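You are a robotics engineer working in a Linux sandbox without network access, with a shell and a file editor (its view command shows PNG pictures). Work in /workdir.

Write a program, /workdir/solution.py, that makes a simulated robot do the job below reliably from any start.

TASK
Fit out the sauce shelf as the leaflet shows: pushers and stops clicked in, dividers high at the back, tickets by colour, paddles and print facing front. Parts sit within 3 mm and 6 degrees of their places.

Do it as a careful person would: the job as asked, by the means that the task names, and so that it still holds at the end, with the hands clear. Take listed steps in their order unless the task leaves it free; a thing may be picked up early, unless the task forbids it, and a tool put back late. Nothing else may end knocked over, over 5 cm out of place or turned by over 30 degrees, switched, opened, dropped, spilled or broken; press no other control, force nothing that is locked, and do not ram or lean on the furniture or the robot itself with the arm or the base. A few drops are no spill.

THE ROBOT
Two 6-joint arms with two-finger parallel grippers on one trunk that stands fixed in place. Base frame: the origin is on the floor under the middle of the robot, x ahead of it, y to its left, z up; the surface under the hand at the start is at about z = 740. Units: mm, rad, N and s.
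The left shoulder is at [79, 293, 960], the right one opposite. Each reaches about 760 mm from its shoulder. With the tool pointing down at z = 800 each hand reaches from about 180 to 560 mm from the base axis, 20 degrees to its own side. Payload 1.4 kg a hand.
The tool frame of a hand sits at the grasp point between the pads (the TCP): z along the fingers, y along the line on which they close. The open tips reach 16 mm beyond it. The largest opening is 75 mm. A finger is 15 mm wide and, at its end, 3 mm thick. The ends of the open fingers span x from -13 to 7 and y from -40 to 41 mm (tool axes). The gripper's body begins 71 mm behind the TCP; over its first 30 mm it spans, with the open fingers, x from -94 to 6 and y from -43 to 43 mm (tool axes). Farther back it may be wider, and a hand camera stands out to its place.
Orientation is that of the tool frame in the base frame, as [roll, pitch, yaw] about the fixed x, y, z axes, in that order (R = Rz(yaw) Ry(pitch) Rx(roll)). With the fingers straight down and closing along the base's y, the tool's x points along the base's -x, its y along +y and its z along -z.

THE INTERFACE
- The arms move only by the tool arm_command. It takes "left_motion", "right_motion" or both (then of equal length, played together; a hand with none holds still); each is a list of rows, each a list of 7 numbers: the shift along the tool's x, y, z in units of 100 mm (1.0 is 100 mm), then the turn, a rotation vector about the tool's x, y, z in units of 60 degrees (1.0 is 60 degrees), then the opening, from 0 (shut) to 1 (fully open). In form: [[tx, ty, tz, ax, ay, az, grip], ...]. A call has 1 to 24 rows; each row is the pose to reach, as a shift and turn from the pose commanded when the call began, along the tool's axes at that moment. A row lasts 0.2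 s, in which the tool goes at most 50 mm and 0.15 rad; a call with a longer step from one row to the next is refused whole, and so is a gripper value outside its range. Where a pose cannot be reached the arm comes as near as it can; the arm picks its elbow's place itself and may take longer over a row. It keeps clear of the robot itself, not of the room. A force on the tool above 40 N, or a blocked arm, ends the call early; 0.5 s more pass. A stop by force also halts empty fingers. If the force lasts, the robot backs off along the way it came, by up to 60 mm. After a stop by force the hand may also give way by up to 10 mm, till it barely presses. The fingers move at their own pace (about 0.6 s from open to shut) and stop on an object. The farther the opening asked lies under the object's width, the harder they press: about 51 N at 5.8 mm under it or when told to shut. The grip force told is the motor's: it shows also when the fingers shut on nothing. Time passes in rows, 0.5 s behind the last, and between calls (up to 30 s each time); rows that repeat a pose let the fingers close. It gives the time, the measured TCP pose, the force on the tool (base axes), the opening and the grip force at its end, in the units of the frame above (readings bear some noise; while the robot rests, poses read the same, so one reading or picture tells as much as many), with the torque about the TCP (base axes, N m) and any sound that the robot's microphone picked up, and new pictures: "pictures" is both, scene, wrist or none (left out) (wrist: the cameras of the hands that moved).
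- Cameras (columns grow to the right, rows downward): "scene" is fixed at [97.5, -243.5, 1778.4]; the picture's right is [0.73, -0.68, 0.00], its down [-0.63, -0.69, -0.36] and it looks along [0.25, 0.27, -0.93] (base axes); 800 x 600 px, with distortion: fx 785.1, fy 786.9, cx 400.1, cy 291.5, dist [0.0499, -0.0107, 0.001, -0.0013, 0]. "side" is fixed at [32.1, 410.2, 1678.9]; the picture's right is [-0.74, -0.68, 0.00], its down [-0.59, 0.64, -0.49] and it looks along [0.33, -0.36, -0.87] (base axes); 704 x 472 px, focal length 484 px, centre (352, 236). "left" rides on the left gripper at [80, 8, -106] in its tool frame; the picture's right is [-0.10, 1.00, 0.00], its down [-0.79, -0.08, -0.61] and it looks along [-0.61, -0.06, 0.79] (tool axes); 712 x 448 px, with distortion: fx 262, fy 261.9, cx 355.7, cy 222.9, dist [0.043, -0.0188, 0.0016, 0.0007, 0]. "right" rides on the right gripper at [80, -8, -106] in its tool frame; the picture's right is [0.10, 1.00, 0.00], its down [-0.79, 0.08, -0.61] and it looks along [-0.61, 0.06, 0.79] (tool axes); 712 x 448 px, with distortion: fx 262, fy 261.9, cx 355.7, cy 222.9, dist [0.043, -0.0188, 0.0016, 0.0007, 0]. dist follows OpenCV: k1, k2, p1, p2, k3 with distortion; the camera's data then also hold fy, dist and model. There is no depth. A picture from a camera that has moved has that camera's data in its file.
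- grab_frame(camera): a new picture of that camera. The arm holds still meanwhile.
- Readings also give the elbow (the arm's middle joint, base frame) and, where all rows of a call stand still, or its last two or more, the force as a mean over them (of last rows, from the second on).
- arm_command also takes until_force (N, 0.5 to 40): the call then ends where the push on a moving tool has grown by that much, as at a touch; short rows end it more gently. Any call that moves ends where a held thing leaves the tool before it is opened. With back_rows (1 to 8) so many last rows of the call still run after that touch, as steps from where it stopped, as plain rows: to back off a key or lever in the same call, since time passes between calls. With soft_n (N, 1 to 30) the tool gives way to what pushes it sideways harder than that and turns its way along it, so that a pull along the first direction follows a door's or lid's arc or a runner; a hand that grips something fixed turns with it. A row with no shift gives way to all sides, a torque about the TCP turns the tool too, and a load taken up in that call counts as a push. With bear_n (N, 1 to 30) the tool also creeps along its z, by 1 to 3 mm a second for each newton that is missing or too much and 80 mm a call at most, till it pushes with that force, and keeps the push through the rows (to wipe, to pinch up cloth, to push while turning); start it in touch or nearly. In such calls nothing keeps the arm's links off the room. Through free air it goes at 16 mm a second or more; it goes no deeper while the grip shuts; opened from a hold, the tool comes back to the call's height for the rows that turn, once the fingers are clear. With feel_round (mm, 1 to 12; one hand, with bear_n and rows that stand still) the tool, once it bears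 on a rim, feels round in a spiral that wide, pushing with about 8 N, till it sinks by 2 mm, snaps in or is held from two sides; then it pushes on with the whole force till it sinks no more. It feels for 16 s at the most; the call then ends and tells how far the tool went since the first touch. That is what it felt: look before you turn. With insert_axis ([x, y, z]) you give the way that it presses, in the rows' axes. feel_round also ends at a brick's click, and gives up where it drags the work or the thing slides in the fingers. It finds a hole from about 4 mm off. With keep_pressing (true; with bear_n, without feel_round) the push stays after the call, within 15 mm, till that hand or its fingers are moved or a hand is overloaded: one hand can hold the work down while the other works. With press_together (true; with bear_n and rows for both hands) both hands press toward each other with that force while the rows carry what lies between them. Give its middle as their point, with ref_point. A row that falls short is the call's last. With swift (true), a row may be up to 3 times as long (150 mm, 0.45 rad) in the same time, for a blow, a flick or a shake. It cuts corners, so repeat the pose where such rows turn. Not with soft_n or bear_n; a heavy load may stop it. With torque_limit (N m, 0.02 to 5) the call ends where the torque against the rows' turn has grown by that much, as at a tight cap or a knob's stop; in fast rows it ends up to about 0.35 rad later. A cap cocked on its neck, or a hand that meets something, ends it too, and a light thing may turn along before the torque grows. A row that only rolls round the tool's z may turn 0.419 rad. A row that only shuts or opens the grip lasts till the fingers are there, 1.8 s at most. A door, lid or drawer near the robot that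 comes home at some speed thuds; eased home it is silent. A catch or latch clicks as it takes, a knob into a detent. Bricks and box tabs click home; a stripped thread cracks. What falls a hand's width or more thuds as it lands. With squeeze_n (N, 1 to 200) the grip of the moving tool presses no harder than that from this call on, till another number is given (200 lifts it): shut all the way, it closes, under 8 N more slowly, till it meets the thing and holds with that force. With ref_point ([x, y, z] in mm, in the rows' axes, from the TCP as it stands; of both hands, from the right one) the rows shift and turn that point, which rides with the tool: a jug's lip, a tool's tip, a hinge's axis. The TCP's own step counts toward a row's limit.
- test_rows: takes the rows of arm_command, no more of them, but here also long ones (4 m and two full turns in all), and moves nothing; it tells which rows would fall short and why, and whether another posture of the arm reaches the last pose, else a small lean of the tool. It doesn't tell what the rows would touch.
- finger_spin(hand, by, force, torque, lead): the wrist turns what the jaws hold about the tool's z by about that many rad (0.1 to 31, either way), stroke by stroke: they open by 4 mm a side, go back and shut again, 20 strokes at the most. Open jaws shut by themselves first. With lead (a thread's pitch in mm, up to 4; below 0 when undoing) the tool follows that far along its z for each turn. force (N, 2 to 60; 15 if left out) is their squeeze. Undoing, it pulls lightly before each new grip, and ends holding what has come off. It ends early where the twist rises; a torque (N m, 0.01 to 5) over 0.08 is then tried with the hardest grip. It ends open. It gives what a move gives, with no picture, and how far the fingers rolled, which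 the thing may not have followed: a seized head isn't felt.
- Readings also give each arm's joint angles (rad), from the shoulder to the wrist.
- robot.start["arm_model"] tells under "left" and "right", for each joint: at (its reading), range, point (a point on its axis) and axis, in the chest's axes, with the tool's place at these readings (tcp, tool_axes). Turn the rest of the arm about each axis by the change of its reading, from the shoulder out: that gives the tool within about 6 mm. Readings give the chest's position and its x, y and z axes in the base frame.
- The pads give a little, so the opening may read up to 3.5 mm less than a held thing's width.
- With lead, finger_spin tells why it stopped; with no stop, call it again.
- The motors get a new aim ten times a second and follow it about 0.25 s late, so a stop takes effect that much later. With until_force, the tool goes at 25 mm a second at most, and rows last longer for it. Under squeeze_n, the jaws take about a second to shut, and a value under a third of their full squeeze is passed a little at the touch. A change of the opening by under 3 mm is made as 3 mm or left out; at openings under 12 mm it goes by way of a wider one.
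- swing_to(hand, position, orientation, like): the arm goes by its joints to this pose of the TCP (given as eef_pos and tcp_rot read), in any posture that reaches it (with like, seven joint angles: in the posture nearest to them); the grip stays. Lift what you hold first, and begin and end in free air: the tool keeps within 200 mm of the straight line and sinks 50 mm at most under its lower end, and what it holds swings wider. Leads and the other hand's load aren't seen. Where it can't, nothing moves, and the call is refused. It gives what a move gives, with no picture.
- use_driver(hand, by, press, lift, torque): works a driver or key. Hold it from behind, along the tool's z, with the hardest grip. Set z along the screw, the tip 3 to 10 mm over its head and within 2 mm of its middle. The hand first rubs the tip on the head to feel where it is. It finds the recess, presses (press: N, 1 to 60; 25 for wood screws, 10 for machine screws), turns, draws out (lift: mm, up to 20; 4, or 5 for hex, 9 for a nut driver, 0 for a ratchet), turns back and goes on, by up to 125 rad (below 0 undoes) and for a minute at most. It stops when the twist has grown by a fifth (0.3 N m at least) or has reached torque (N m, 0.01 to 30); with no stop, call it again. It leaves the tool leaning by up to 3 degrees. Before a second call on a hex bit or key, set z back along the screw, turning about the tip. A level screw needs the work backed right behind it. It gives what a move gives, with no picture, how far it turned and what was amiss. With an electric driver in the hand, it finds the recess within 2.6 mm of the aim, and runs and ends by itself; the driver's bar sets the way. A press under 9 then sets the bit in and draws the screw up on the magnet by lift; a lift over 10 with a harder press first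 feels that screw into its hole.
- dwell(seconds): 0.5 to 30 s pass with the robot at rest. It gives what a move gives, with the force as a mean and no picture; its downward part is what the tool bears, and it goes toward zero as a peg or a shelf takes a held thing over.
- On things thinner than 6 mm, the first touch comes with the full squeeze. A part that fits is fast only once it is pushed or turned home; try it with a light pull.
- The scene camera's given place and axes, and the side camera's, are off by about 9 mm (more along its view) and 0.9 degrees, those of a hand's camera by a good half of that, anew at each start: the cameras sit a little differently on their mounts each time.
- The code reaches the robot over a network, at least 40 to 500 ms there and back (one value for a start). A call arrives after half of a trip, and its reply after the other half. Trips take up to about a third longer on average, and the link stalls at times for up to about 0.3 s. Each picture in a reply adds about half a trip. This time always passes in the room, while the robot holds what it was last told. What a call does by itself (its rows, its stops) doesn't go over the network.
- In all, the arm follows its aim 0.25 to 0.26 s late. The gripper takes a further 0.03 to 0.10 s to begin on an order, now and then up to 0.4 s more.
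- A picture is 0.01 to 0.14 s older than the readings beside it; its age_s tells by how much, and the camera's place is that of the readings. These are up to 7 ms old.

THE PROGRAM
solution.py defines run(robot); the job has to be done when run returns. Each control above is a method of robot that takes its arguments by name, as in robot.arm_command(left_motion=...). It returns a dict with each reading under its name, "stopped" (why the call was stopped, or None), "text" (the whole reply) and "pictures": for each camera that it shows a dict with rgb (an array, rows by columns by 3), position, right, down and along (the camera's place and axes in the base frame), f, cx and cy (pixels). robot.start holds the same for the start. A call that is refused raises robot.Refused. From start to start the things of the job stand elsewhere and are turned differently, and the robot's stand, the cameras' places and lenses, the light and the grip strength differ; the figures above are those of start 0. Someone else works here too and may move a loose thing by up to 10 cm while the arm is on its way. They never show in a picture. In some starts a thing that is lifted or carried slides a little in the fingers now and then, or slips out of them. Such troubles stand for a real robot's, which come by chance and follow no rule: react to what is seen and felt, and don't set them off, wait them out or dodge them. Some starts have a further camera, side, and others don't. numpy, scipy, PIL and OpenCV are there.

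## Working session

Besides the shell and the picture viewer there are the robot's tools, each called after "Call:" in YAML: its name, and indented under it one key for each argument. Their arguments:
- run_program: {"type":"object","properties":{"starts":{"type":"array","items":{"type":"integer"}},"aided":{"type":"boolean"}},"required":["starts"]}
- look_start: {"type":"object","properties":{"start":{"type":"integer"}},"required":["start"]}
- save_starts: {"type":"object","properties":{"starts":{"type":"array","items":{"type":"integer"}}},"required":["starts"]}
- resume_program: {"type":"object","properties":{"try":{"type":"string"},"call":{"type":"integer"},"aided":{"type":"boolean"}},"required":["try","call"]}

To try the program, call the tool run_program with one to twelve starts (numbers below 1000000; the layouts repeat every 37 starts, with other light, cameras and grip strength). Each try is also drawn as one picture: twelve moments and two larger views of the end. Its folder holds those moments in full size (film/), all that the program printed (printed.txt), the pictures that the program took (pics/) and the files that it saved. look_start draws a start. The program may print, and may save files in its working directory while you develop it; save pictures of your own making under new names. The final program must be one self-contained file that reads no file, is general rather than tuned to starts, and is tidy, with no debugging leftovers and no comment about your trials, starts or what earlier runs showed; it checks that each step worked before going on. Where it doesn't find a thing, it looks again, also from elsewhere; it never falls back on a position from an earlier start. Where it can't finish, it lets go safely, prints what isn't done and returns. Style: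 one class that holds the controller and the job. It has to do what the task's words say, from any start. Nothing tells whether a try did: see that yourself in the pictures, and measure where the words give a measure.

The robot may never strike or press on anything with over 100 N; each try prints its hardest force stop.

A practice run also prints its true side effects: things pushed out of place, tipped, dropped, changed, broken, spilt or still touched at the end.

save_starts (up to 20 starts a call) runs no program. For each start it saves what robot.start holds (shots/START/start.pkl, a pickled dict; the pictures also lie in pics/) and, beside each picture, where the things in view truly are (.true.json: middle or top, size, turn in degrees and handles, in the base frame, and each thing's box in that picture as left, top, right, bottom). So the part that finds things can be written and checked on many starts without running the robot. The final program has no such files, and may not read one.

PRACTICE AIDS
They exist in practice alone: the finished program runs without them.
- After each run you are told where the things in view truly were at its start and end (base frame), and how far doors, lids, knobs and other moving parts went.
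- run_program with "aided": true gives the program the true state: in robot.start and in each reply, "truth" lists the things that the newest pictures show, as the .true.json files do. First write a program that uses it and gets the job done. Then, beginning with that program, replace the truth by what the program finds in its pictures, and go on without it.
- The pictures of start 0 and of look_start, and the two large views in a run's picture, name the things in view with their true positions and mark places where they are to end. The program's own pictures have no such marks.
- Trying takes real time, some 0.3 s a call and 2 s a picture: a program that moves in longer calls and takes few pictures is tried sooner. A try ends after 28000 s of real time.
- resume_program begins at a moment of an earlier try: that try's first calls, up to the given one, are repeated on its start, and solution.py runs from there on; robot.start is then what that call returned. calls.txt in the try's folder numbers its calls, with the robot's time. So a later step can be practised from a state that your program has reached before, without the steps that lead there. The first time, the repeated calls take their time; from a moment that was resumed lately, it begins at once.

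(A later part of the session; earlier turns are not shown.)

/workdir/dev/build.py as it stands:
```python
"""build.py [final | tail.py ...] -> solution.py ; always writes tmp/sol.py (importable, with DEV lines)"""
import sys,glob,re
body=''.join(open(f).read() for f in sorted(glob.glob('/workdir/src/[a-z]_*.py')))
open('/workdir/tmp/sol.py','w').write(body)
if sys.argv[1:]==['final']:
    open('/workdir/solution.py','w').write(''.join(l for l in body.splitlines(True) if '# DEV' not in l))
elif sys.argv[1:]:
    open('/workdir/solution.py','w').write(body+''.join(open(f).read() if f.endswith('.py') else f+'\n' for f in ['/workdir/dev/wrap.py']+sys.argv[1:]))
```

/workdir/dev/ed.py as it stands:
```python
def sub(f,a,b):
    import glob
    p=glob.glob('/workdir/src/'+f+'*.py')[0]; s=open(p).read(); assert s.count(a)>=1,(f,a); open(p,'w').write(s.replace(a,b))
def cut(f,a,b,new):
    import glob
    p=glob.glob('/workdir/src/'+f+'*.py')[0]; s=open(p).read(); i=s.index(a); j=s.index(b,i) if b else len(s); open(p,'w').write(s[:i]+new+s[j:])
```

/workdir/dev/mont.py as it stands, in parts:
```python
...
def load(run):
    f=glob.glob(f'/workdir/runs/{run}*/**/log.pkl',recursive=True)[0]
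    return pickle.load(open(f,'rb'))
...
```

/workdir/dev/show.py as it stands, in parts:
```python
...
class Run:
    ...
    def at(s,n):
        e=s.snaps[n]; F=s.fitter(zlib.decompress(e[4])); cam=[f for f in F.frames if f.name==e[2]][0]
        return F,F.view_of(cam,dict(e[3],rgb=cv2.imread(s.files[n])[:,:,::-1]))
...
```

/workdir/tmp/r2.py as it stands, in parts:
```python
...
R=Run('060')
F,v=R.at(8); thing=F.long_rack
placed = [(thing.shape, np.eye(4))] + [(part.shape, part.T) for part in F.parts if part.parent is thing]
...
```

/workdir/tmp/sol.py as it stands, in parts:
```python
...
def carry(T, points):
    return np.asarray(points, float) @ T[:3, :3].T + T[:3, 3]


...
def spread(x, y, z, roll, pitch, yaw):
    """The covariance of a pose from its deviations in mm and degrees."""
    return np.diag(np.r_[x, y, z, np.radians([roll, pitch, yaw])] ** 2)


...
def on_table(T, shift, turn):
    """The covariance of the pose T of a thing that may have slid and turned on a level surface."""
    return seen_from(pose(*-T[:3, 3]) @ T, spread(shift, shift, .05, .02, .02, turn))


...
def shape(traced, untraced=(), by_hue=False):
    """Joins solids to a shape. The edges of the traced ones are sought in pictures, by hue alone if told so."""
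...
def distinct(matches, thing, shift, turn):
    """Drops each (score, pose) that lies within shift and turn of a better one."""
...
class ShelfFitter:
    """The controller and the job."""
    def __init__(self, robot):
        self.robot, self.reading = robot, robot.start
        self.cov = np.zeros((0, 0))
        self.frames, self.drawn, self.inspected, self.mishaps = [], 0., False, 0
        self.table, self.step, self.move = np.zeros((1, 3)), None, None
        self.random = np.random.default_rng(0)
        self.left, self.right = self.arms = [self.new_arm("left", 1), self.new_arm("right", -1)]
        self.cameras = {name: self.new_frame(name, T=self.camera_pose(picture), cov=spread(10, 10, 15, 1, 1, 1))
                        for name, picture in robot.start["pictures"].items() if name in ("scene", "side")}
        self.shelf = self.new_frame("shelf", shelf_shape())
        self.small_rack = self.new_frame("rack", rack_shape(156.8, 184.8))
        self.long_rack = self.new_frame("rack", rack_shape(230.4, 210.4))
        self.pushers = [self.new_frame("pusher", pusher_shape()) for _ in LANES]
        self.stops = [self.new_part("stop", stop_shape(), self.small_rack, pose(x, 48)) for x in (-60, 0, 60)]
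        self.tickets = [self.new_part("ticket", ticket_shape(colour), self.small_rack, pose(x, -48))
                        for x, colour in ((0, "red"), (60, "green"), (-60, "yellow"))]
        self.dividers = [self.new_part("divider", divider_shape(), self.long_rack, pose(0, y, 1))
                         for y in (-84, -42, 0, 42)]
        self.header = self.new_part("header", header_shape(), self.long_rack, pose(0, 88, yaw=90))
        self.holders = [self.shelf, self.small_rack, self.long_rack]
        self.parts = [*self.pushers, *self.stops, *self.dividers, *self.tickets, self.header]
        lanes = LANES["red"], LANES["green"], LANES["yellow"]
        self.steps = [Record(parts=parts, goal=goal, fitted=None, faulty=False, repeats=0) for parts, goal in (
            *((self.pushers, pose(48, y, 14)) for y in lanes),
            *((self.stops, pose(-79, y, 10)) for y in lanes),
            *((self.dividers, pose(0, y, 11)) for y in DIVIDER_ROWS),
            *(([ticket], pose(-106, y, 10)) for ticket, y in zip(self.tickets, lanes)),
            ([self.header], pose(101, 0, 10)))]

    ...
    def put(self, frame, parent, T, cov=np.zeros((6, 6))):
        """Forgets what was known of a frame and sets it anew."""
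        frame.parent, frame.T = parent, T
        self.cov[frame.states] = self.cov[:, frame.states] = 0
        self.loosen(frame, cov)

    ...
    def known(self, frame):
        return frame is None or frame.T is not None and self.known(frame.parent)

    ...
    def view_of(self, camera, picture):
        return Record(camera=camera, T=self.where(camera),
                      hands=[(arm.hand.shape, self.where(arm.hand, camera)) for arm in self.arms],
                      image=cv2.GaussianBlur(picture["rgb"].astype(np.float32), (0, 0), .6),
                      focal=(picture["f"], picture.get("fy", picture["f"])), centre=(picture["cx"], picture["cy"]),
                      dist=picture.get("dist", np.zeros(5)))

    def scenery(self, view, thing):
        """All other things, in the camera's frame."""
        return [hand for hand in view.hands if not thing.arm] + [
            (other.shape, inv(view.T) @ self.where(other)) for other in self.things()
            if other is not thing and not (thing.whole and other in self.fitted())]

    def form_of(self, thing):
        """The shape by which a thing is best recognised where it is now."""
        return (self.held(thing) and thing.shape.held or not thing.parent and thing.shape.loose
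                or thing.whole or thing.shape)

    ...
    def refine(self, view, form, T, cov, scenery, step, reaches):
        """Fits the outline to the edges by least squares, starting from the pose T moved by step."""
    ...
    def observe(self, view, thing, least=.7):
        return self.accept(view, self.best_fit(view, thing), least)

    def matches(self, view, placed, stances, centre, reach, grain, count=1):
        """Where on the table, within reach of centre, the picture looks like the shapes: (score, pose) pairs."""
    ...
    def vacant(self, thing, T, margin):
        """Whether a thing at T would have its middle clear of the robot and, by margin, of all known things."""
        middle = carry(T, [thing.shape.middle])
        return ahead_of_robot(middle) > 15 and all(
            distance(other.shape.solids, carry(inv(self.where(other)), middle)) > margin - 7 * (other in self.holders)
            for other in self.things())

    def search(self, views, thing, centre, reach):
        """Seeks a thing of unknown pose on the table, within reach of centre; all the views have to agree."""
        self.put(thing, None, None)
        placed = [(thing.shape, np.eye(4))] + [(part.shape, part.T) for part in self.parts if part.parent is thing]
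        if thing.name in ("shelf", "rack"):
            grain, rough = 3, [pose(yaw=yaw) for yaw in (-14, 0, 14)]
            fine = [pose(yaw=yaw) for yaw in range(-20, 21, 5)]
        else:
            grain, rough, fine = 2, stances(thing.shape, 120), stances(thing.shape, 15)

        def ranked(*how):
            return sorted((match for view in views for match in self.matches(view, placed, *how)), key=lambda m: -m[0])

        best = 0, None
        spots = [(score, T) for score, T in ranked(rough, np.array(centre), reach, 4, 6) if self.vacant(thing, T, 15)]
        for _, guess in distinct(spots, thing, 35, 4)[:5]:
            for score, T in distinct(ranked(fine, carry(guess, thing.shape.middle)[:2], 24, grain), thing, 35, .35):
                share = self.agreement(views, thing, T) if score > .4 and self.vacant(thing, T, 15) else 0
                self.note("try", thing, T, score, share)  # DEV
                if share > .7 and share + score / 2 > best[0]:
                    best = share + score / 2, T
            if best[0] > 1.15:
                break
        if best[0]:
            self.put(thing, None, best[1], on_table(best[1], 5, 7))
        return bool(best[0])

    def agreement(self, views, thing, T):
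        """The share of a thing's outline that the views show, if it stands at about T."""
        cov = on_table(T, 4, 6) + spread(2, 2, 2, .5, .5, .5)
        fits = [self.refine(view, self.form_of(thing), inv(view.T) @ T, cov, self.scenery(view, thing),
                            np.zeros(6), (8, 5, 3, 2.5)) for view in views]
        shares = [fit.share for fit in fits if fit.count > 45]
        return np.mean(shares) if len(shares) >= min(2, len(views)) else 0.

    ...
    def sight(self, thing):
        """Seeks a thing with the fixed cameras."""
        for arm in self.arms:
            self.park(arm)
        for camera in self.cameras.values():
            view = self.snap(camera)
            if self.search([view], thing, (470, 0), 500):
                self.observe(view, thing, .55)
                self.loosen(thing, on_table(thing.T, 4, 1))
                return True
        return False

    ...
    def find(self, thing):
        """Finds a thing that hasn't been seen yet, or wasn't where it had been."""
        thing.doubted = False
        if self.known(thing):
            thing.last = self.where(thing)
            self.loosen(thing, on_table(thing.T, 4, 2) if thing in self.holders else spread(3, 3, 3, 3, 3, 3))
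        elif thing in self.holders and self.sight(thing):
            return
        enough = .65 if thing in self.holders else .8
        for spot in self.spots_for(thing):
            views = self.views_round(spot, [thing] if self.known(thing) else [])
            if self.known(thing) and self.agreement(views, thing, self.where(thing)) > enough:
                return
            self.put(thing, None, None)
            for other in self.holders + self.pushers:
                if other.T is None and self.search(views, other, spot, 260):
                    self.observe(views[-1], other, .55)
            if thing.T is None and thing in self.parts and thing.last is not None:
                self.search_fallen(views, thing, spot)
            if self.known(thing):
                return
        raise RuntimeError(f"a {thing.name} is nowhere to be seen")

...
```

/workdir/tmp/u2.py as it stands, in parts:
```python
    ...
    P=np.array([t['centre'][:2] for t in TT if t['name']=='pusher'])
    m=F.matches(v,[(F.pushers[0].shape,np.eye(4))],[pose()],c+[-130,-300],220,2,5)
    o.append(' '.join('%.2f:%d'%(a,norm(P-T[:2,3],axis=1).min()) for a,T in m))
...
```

View /workdir/tmp/a.png

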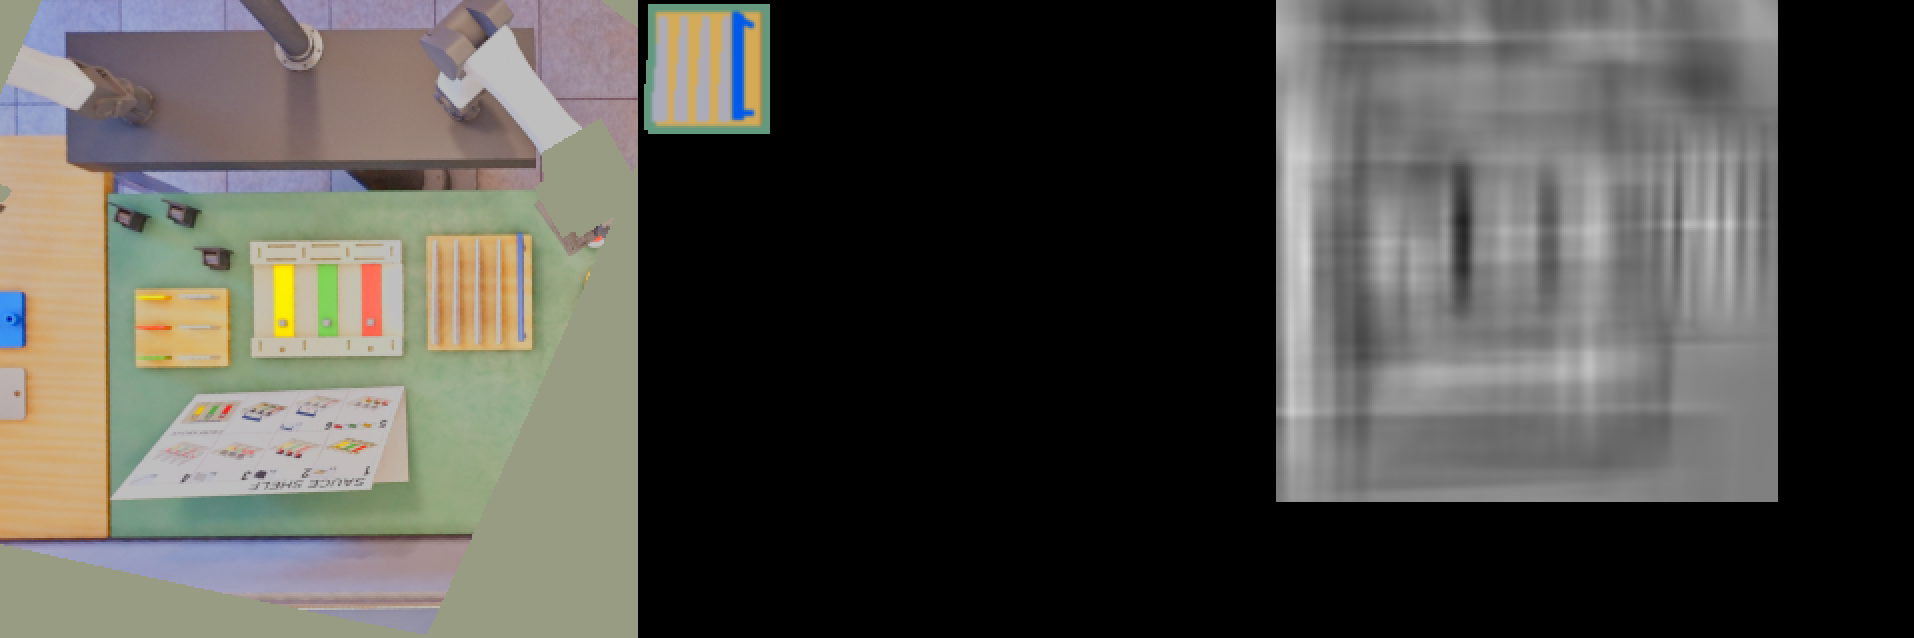

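```bash
cd /workdir && export OMP_NUM_THREADS=1 && cat tmp/summ.py | head -12; ls shots | wc -l; cat > tmp/r3.py <<'E'
import sys; sys.path[:0]=['/workdir/dev']
import importlib,pickle,glob,json,time,os
S=importlib.import_module(sys.argv[1]); globals().update(vars(S))
np.set_printoptions(precision=0,suppress=True,linewidth=200)
def truth(i):
    th=[]
    for f in glob.glob(f'/workdir/shots/{i}/pics/*.true.json'): th+=json.load(open(f))['things']
    for t in th:
        if t['name']=='sauce shelf': return np.array(t['centre'][:2])
        if t['name']=='header sign': return np.array(t['centre'][:2])-(-10,393)
        if t['name']=='marinara ticket': return np.array(t['centre'][:2])-(55,-343)
ok=np.zeros((2,3),int); bad=0; t0=time.time()
for i in sorted(int(x) for x in os.listdir('/workdir/shots')):
    st=pickle.load(open(f'/workdir/shots/{i}/start.pkl','rb')); c=truth(i); out=''
    for k,cam in enumerate(('scene','side')):
        if cam not in st['pictures']: continue
        F=ShelfFitter(Record(start=st)); notes=[]; F.note=lambda *a:notes.append(a)
        v=F.view_of(F.cameras[cam],st['pictures'][cam]); out+=' '+cam+':'
        for j,(thing,off) in enumerate(zip(F.holders,((0,0),(55,-295),(-10,305)))):
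            notes.clear()
            if F.search([v],thing,(470,0),500):
                e=norm(thing.T[:2,3]-c-off); n=max((n for n in notes if n[0]=='try'),key=lambda n:n[4]+n[3]/2)
                F.observe(v,thing,.55); ok[k,j]+=e<60; bad+=e>=60; out+=' %s%.2f/%.2f'%('WRONG'*int(e>=60),n[3],n[4])
            else: out+='     -    '
    print(i,out,flush=True)
print(ok,bad,time.time()-t0)
E
cp tmp/sol.py tmp/sol_old.py; python - <<'E'
import sys
sys.path.insert(0,'dev')
from ed import sub
sub('d','''        def ranked(*how):
            return sorted((match for view in views for match in self.matches(view, placed, *how)), key=lambda m: -m[0])

        best = 0, None
        spots = [(score, T) for score, T in ranked(rough, np.array(centre), reach, 4, 6) if self.vacant(thing, T, 15)]
        for _, guess in distinct(spots, thing, 35, 4)[:5]:
            for score, T in distinct(ranked(fine, carry(guess, thing.shape.middle)[:2], 24, grain), thing, 35, .35):
                share = self.agreement(views, thing, T) if score > .4 and self.vacant(thing, T, 15) else 0
''','''        def ranked(*how):
            found = [match for view in views for match in self.matches(view, *how)]
            return [(score, T) for score, T in sorted(found, key=lambda match: -match[0]) if self.vacant(thing, T, 15)]

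        best = 0, None
        for _, guess in distinct(ranked(placed[:1], rough, np.array(centre), reach, 4, 6), thing, 35, 4)[:5]:
            spot = carry(guess, thing.shape.middle)[:2]
            for score, T in distinct(ranked(placed, fine, spot, 12 * grain, grain), thing, 35, .35):
                share = self.agreement(views, thing, T, placed[1:]) if score > .4 else 0
''')
sub('d','''    def agreement(self, views, thing, T):
        """The share of a thing's outline that the views show, if it stands at about T."""
        cov = on_table(T, 4, 6) + spread(2, 2, 2, .5, .5, .5)
        fits = [self.refine(view, self.form_of(thing), inv(view.T) @ T, cov, self.scenery(view, thing),
                            np.zeros(6), (8, 5, 3, 2.5)) for view in views]
''','''    def agreement(self, views, thing, T, load=()):
        """The share of a thing's outline that the views show, if it stands at about T with a load of placed shapes."""
        cov = on_table(T, 4, 6) + spread(2, 2, 2, .5, .5, .5)
        fits = [self.refine(view, self.form_of(thing), inv(view.T) @ T, cov,
                            self.scenery(view, thing) + [(form, inv(view.T) @ T @ U) for form, U in load],
                            np.zeros(6), (8, 5, 3, 2.5)) for view in views]
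''')
E
python dev/build.py; cd tmp; (python r3.py sol_old > r3_old.txt 2>&1 &) ; python r3.py sol > r3_new.txt 2>&1; sleep 5; paste r3_old.txt r3_new.txt | awk -F'\t' '{printf "%-80s | %s\n",$1,$2}'
```

```text
import pickle,json,glob,numpy as np
def truth(i):
    T={}
    for f in glob.glob(f'shots/{i}/pics/*.true.json'):
        for t in json.load(open(f))['things']:
            T[(t['name'],tuple(t.get('centre',t.get('top',[0]))))]=t
    return list(T.values())
if __name__=='__main__':
  for i in range(40):
    s=pickle.load(open(f'shots/{i}/start.pkl','rb'))
    T=truth(i)
    def g(n): return [t for t in T if n in t['name']]
40
0  scene: 0.81/0.83 0.79/1.00 0.50/0.96 side:     -     0.74/0.86     -          | 0  scene: 0.81/0.83 0.78/1.00 0.50/0.98 side:     -     0.74/0.99 0.68/1.00
1  scene: 0.81/0.86 0.78/1.00 0.73/0.93 side: 0.84/0.96 0.73/0.99     -          | 1  scene: 0.81/0.86 0.78/1.00 0.74/1.00 side: 0.84/0.96 0.73/1.00     -    
2  scene: 0.47/0.75 0.74/1.00 0.64/0.78 side: 0.83/0.87 0.68/0.90     -          | 2  scene: 0.47/0.75 0.74/1.00 0.65/0.81 side: 0.83/0.87 0.68/1.00     -    
3  scene: 0.70/0.90 0.74/1.00 0.64/1.00 side: 0.72/0.94 0.51/0.92 0.69/0.82      | 3  scene: 0.70/0.90 0.74/1.00 0.64/1.00 side: 0.72/0.94 0.51/0.92     -    
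4  scene: 0.82/1.00 0.77/1.00 0.72/0.92 side: 0.86/0.94 0.76/0.99     -          | 4  scene: 0.82/1.00 0.77/1.00 0.72/1.00 side: 0.86/0.94 0.76/1.00     -    
5  scene: 0.87/0.99 0.79/1.00 0.75/0.94 side: 0.85/0.82 0.77/0.90 0.74/0.85      | 5  scene: 0.87/0.99 0.80/1.00 0.76/1.00 side: 0.85/0.82 0.77/1.00     -    
6  scene: 0.68/0.98 0.75/1.00     -     side: 0.80/0.95 0.70/0.99 0.62/0.84      | 6  scene: 0.68/0.98 0.75/1.00     -     side: 0.80/0.95 0.70/1.00 0.61/0.97
7  scene: 0.56/0.75 0.76/0.91 0.63/0.79 side: 0.82/0.95 0.73/0.99 0.75/0.87      | 7  scene: 0.56/0.75 0.76/1.00 0.65/0.85 side: 0.82/0.95 0.73/1.00     -    
8  scene: 0.44/0.78     -     0.61/0.76 side: 0.83/0.93 0.71/0.98 0.70/0.88      | 8  scene: 0.45/0.78     -     0.61/0.77 side: 0.83/0.93 0.71/1.00 0.68/0.97
9  scene: 0.69/0.95 0.75/1.00 0.69/0.97 side: 0.83/0.82 0.49/0.88     -          | 9  scene: 0.69/0.95 0.75/1.00 0.69/1.00 side: 0.83/0.82 0.49/0.99     -    
10  scene: 0.78/0.99 0.76/1.00 0.74/0.93 side: 0.86/0.91 0.75/0.91     -         | 10  scene: 0.78/0.99 0.76/1.00 0.75/1.00 side: 0.86/0.91 0.75/1.00 0.47/0.89
11  scene: 0.83/0.89 0.76/0.91 0.73/0.92 side: 0.82/0.92 0.74/0.98     -         | 11  scene: 0.83/0.89 0.76/1.00 0.74/1.00 side: 0.82/0.92 0.74/1.00     -    
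12  scene: 0.81/0.94 0.77/1.00 0.74/0.93 side: 0.83/0.96 0.71/0.99     -         | 12  scene: 0.81/0.94 0.78/1.00 0.73/1.00 side: 0.83/0.96 0.71/1.00 0.67/1.00
13  scene: 0.74/0.91 0.77/1.00 0.71/0.99 side:     -         -         -         | 13  scene: 0.74/0.91 0.77/1.00 0.71/1.00 side:     -         -         -    
14  scene: 0.83/1.00 0.76/1.00     -     side: 0.79/0.91 0.67/0.99 0.67/0.76     | 14  scene: 0.83/1.00 0.76/1.00 0.70/1.00 side: 0.79/0.91 0.68/1.00     -    
15  scene: 0.75/0.98 0.74/1.00 0.70/1.00 side: 0.80/0.84 0.72/1.00 0.74/0.74     | 15  scene: 0.75/0.98 0.74/1.00 0.71/1.00 side: 0.80/0.84 0.72/1.00     -    
16  scene: 0.85/0.98 0.78/1.00 0.68/0.95 side: 0.80/0.84 0.74/0.92 0.73/0.86     | 16  scene: 0.85/0.98 0.79/1.00 0.66/0.99 side: 0.80/0.84 0.74/1.00 0.69/1.00
17  scene: 0.74/0.96 0.74/1.00 0.74/0.98 side: 0.80/0.87 0.73/0.92     -         | 17  scene: 0.74/0.96 0.74/1.00 0.74/1.00 side: 0.80/0.87 0.73/1.00     -    
18  scene: 0.53/0.92 0.72/0.99 0.58/0.82 side: 0.61/0.73 0.71/0.95 WRONG0.46/0.71 | 18  scene: 0.53/0.92 0.73/0.99 0.59/0.83 side: 0.61/0.73 0.71/0.97     -    
19  scene: 0.74/0.99 0.76/1.00 0.70/0.99 side:     -     0.64/0.80 WRONG0.42/0.91 | 19  scene: 0.74/0.99 0.76/1.00 0.72/1.00 side:     -     0.64/0.87 WRONG0.42/0.92
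20  scene: 0.46/0.92 0.78/1.00 0.54/0.95 side: 0.82/0.96 0.76/1.00 0.73/0.82     | 20  scene: 0.46/0.92 0.78/1.00 0.72/1.00 side: 0.82/0.96 0.76/1.00     -    
21  scene: 0.60/0.91 0.76/1.00 0.68/0.88 side: 0.79/0.96 0.73/0.97 0.50/0.84     | 21  scene: 0.60/0.91 0.76/1.00 0.69/0.96 side: 0.79/0.96 0.73/1.00 WRONG0.41/0.82
22  scene: 0.71/0.97 0.75/1.00 0.71/0.97 side: 0.76/0.71 0.71/0.99     -         | 22  scene: 0.71/0.97 0.75/1.00 0.73/1.00 side: 0.76/0.72 0.71/1.00     -    
23  scene: 0.82/0.97 0.75/1.00 0.73/0.95 side: 0.81/0.91 0.71/1.00 0.72/0.87     | 23  scene: 0.82/0.97 0.75/1.00 0.74/1.00 side: 0.81/0.91 0.71/1.00 0.76/1.00
24  scene: 0.64/0.92 0.78/1.00 0.71/0.98 side:     -     0.75/0.94 0.71/0.96     | 24  scene: 0.64/0.92 0.78/1.00 0.71/1.00 side:     -     0.75/1.00 0.73/1.00
25  scene: 0.70/1.00 0.69/0.95 0.75/1.00 side: 0.69/0.92 0.73/0.98 0.65/0.79     | 25  scene: 0.70/1.00 0.69/0.95 0.75/1.00 side: 0.69/0.92 0.73/1.00     -    
26  scene: 0.70/1.00 0.74/1.00 0.70/1.00 side: 0.87/0.94 0.75/0.90     -         | 26  scene: 0.70/1.00 0.74/1.00 0.72/1.00 side: 0.87/0.94 0.75/0.99 0.47/0.89
27  scene: 0.72/0.92 0.74/1.00 0.69/0.98 side:     -     0.65/0.98 0.42/0.88     | 27  scene: 0.72/0.92 0.74/1.00 0.69/0.99 side:     -     0.64/1.00     -    
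28  scene: 0.78/1.00 0.75/1.00 0.72/0.96 side: 0.77/0.94 0.75/1.00 0.72/0.83     | 28  scene: 0.78/1.00 0.75/1.00 0.74/1.00 side: 0.77/0.94 0.75/1.00     -    
29  scene: 0.79/1.00 0.76/1.00 0.74/0.93 side: 0.84/0.93 0.74/0.99     -         | 29  scene: 0.79/1.00 0.77/1.00 0.73/1.00 side: 0.84/0.93 0.74/1.00     -    
30  scene:     -     0.75/0.99 0.41/0.98 side: 0.84/0.94 0.68/0.96 0.59/0.89     | 30  scene:     -     0.75/0.94 0.70/1.00 side: 0.84/0.94 0.68/0.96     -    
31  scene: 0.76/0.96 0.78/1.00 0.60/0.81 side:     -     0.67/0.76 0.73/0.93     | 31  scene: 0.76/0.96 0.78/1.00 0.60/0.87 side:     -     0.67/0.84 0.73/1.00
32  scene: 0.54/0.82 0.76/0.90     -     side: 0.81/0.89 0.68/0.99     -         | 32  scene: 0.54/0.82 0.76/0.99     -     side: 0.81/0.89 0.69/1.00     -    
33  scene: 0.76/1.00 0.74/1.00 0.71/0.92 side: 0.86/0.93 0.75/0.96     -         | 33  scene: 0.76/1.00 0.74/1.00 0.72/1.00 side: 0.86/0.93 0.75/1.00 0.52/0.75
34  scene: 0.80/0.97 0.74/1.00 0.68/0.98 side: 0.79/0.95 0.59/0.98 0.73/0.92     | 34  scene: 0.80/0.97 0.74/1.00 0.68/1.00 side: 0.79/0.95 0.60/1.00     -    
35  scene: 0.60/0.92 0.77/1.00 0.64/0.74 side: 0.81/0.97 0.74/1.00     -         | 35  scene: 0.60/0.92 0.77/1.00 0.66/0.77 side: 0.81/0.97 0.74/1.00     -    
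36  scene: 0.75/1.00 0.76/1.00 0.72/0.94 side: 0.83/0.92 0.69/0.99 0.76/0.79     | 36  scene: 0.75/1.00 0.76/1.00 0.73/1.00 side: 0.83/0.92 0.69/1.00     -    
37  scene: 0.73/0.92 0.77/1.00 0.64/0.94 side:     -     0.74/0.90 WRONG0.45/0.70 | 37  scene: 0.73/0.92 0.78/1.00 0.63/0.96 side:     -     0.74/1.00     -    
                                                                                 | 38  scene: 0.84/1.00 0.75/1.00 0.67/1.00 side: 0.82/0.95 0.68/1.00     -    
                                                                                 | 39  scene: 0.54/0.86 0.75/1.00 0.66/0.95 side:     -     0.40/0.87     -    
                                                                                 | [[39 39 38]
                                                                                 |  [32 39 11]] 2 149.94662523269653
```

```bash
cd /workdir && export OMP_NUM_THREADS=1 && python - <<'E'
import sys
sys.path.insert(0,'dev')
from ed import sub
sub('d','''        def ranked(*how):
            found = [match for view in views for match in self.matches(view, *how)]
            return [(score, T) for score, T in sorted(found, key=lambda match: -match[0]) if self.vacant(thing, T, 15)]

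        best = 0, None
        for _, guess in distinct(ranked(placed[:1], rough, np.array(centre), reach, 4, 6), thing, 35, 4)[:5]:
            spot = carry(guess, thing.shape.middle)[:2]
            for score, T in distinct(ranked(placed, fine, spot, 12 * grain, grain), thing, 35, .35):
                share = self.agreement(views, thing, T, placed[1:]) if score > .4 else 0
''','''        def ranked(poses, spots, *how):
            found = [match for view in views for at in spots for match in self.matches(view, placed, poses, at, *how)]
            return ((score, T) for score, T in sorted(found, key=lambda match: -match[0]) if self.vacant(thing, T, 15))

        best, tiles = (0, None), np.array(list(itertools.product(*(range(-n, n + 1) for n in reach)))) * 176 + centre
        for _, guess in distinct(ranked(rough, tiles, 88, 4, 2), thing, 35, 4)[:5]:
            for score, T in distinct(ranked(fine, [carry(guess, thing.shape.middle)[:2]], 24, grain), thing, 35, .35):
                share = self.agreement(views, thing, T, placed[1:]) if score > .4 else 0
''')
sub('d','''        """Seeks a thing of unknown pose on the table, within reach of centre; all the views have to agree."""''','''        """Seeks a thing on the table, as far as reach tiles ahead and aside from centre; all views have to agree."""''')
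sub('h','(470, 0), 500)','(470, 0), (1, 3))')
sub('h','spot, 260)','spot, (1, 1))')
E
python dev/build.py; sed -i 's/(470,0),500/(470,0),(1,3)/' tmp/r3.py; cat > tmp/r4.py <<'E'
import sys,time; sys.path[:0]=['/workdir/dev']
from show import *
R=Run('060')
def go(ns,spot,names):
    F,_=R.at(ns[-1]); views=[]
    for n in ns:
        G,v=R.at(n)
        for h in G.holders:
            if G.known(h): G.observe(v,h)
        views.append(v)
    for name in names:
        thing=eval('F.'+name); F.put(thing,None,None)
    for name in names:
        thing=eval('F.'+name); F.notes.clear(); t=time.time(); r=F.search(views,thing,np.array(spot),(1,1) if len(ns)>1 else (1,3))
        print(ns,name,r,thing.T[:3,3] if r else '',[(round(float(n[3]),2),round(float(n[4]),2)) for n in F.notes if n[0]=='try' and n[4]>.5],round(time.time()-t,1))
go([8],(470,0),['long_rack']); go([10],(470,0),['long_rack'])
go([8],(470,0),['pushers[0]','pushers[1]','pushers[2]']); go([10],(470,0),['pushers[0]','pushers[1]','pushers[2]'])
go([47,50,53],(280,280),['long_rack']); go([57,60,63],(480,280),['long_rack'])
go([27,30,33],(480,-280),['small_rack']); go([37,40,43],(360,0),['shelf']); go([17,20,23],(280,-280),['pushers[0]','pushers[1]','pushers[2]'])
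E
cd tmp; (python r3.py sol > r3_new.txt 2>&1 &) ; python r4.py; while pgrep -f r3.py >/dev/null; do sleep 3; done; cat r3_new.txt
```

```text
[8] long_rack True [415. 317. 740.] [(0.65, 1.0)] 1.1
[10] long_rack False  [] 2.3
[8] pushers[0] True [ 354.65 -202.    740.  ] [(0.73, 0.9), (0.7, 0.73), (0.65, 0.68), (0.62, 0.55)] 1.7
[8] pushers[1] True [ 266.43 -271.72  740.  ] [(0.71, 0.94), (0.65, 0.51), (0.63, 0.58), (0.62, 0.61), (0.61, 0.57), (0.61, 0.69), (0.61, 0.56), (0.6, 0.71)] 1.7
[8] pushers[2] True [ 274.43 -375.72  740.  ] [(0.68, 0.88), (0.63, 0.53), (0.62, 0.76), (0.61, 0.57), (0.6, 0.63)] 1.7
[10] pushers[0] True [ 350.65 -204.    740.  ] [(0.8, 0.97), (0.69, 0.96), (0.65, 0.64), (0.64, 0.67), (0.63, 0.54)] 1.7
[10] pushers[1] True [ 262.43 -273.72  740.  ] [(0.82, 0.97), (0.69, 0.95), (0.67, 0.71), (0.65, 0.52), (0.64, 0.65), (0.62, 0.99), (0.62, 0.64), (0.62, 0.7)] 2.0
[10] pushers[2] True [ 270.43 -375.72  740.  ] [(0.78, 0.95), (0.72, 0.95), (0.67, 0.69), (0.64, 0.59), (0.6, 0.53), (0.59, 0.51)] 2.2
[47, 50, 53] long_rack False  [(0.63, 0.61), (0.46, 0.64), (0.47, 0.66)] 12.2
[57, 60, 63] long_rack True [395. 318. 740.] [(0.69, 0.94)] 4.6
[27, 30, 33] small_rack True [ 477. -280.  740.] [(0.73, 0.99)] 1.3
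[37, 40, 43] shelf True [420.9  16.  740. ] [(0.79, 0.93)] 2.5
[17, 20, 23] pushers[0] True [ 346.65 -202.    740.  ] [(0.81, 0.96), (0.66, 0.63), (0.6, 0.55), (0.59, 0.58)] 4.3
[17, 20, 23] pushers[1] True [ 259.76 -375.33  740.  ] [(0.74, 0.7), (0.63, 0.51), (0.59, 0.5), (0.69, 0.85)] 6.4
[17, 20, 23] pushers[2] True [ 258.43 -267.72  740.  ] [(0.74, 0.7), (0.63, 0.51), (0.59, 0.5)] 14.2
0  scene: 0.81/0.83 0.79/1.00 0.50/0.97 side:     -     0.74/0.99 0.68/1.00
1  scene: 0.81/0.86 0.78/1.00 0.74/1.00 side: 0.84/0.96 0.74/1.00 0.69/1.00
2  scene: 0.47/0.75 0.74/1.00 0.65/0.81 side: 0.83/0.87 0.67/0.99 0.80/1.00
3  scene: 0.70/0.90 0.74/1.00 0.64/1.00 side: 0.72/0.94 0.51/0.92 0.67/1.00
4  scene: 0.82/1.00 0.77/1.00 0.72/1.00 side: 0.86/0.94 0.76/1.00 0.51/0.95
5  scene: 0.87/0.99 0.80/1.00 0.76/1.00 side: 0.85/0.82 0.78/1.00 0.74/1.00
6  scene: 0.68/0.98 0.75/1.00     -     side: 0.80/0.95 0.70/1.00 0.62/0.97
7  scene: 0.56/0.75 0.76/1.00 0.65/0.85 side: 0.82/0.95 0.73/1.00 0.76/1.00
8  scene: 0.44/0.78     -     0.62/0.77 side: 0.83/0.93 0.71/1.00 0.68/0.97
9  scene: 0.69/0.95 0.75/1.00 0.70/1.00 side: 0.83/0.82 0.49/1.00 0.70/1.00
10  scene: 0.78/0.99 0.76/1.00 0.75/1.00 side: 0.86/0.91 0.75/1.00 0.48/0.89
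11  scene: 0.83/0.89 0.77/1.00 0.74/1.00 side: 0.82/0.92 0.74/1.00 0.71/1.00
12  scene: 0.81/0.94 0.78/1.00 0.73/1.00 side: 0.83/0.96 0.71/1.00 0.66/1.00
13  scene: 0.74/0.91 0.77/1.00 0.71/1.00 side:     -         -     0.48/0.92
14  scene: 0.83/1.00 0.76/1.00 0.70/1.00 side: 0.79/0.91 0.68/1.00 0.67/1.00
15  scene: 0.75/0.98 0.74/1.00 0.71/1.00 side: 0.80/0.84 0.72/1.00 0.75/0.98
16  scene: 0.85/0.98 0.78/1.00 0.68/0.99 side: 0.80/0.84 0.74/1.00 0.73/1.00
17  scene: 0.74/0.96 0.74/1.00 0.74/1.00 side: 0.80/0.87 0.73/1.00     -    
18  scene: 0.53/0.92 0.72/0.99 0.60/0.83 side: 0.61/0.73 0.71/0.97     -    
19  scene: 0.74/0.99 0.76/1.00 0.72/1.00 side:     -     0.64/0.85 WRONG0.44/0.95
20  scene: 0.46/0.92 0.78/1.00 0.72/1.00 side: 0.82/0.96 0.76/1.00 0.73/0.97
21  scene: 0.60/0.91 0.76/1.00 0.69/0.95 side: 0.79/0.96 0.73/1.00 0.50/1.00
22  scene: 0.71/0.97 0.75/1.00 0.72/1.00 side: 0.76/0.71 0.70/1.00     -    
23  scene: 0.82/0.97 0.75/1.00 0.72/1.00 side: 0.81/0.91 0.71/1.00 0.76/1.00
24  scene: 0.64/0.92 0.78/1.00 0.72/1.00 side:     -     0.75/1.00 0.73/1.00
25  scene: 0.70/1.00 0.69/0.95 0.75/1.00 side: 0.69/0.92 0.73/1.00 0.65/0.99
26  scene: 0.70/1.00 0.74/1.00 0.72/1.00 side: 0.87/0.94 0.75/0.99 0.50/0.88
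27  scene: 0.72/0.92 0.74/1.00 0.69/0.99 side:     -     0.65/1.00 0.42/0.92
28  scene: 0.78/1.00 0.75/1.00 0.74/1.00 side: 0.77/0.94 0.75/1.00 0.74/1.00
29  scene: 0.79/1.00 0.77/1.00 0.73/1.00 side: 0.84/0.93 0.74/1.00 0.72/0.83
30  scene:     -     0.75/0.94 0.71/1.00 side: 0.84/0.94 0.68/0.96 0.73/1.00
31  scene: 0.76/0.96 0.78/1.00 0.60/0.87 side:     -     0.66/0.84 0.74/1.00
32  scene: 0.54/0.82 0.76/0.99     -     side: 0.81/0.89 0.69/1.00 0.71/1.00
33  scene: 0.76/1.00 0.74/1.00 0.71/1.00 side: 0.86/0.93 0.75/1.00 0.52/0.75
34  scene: 0.80/0.97 0.74/1.00 0.68/1.00 side: 0.78/0.95 0.60/1.00 0.74/1.00
35  scene: 0.60/0.92 0.77/1.00 0.66/0.77 side: 0.81/0.97 0.74/1.00 0.67/1.00
36  scene: 0.75/1.00 0.77/1.00 0.73/1.00 side: 0.83/0.92 0.69/1.00 0.79/1.00
37  scene: 0.73/0.92 0.77/1.00 0.64/0.96 side:     -     0.74/1.00 0.54/0.72
38  scene: 0.84/1.00 0.75/1.00 0.67/1.00 side: 0.82/0.95 0.68/1.00 0.79/1.00
39  scene: 0.54/0.86 0.75/1.00 0.67/0.95 side:     -     0.42/0.86 0.57/0.85
[[39 39 38]
 [32 39 36]] 1 305.6617965698242
```

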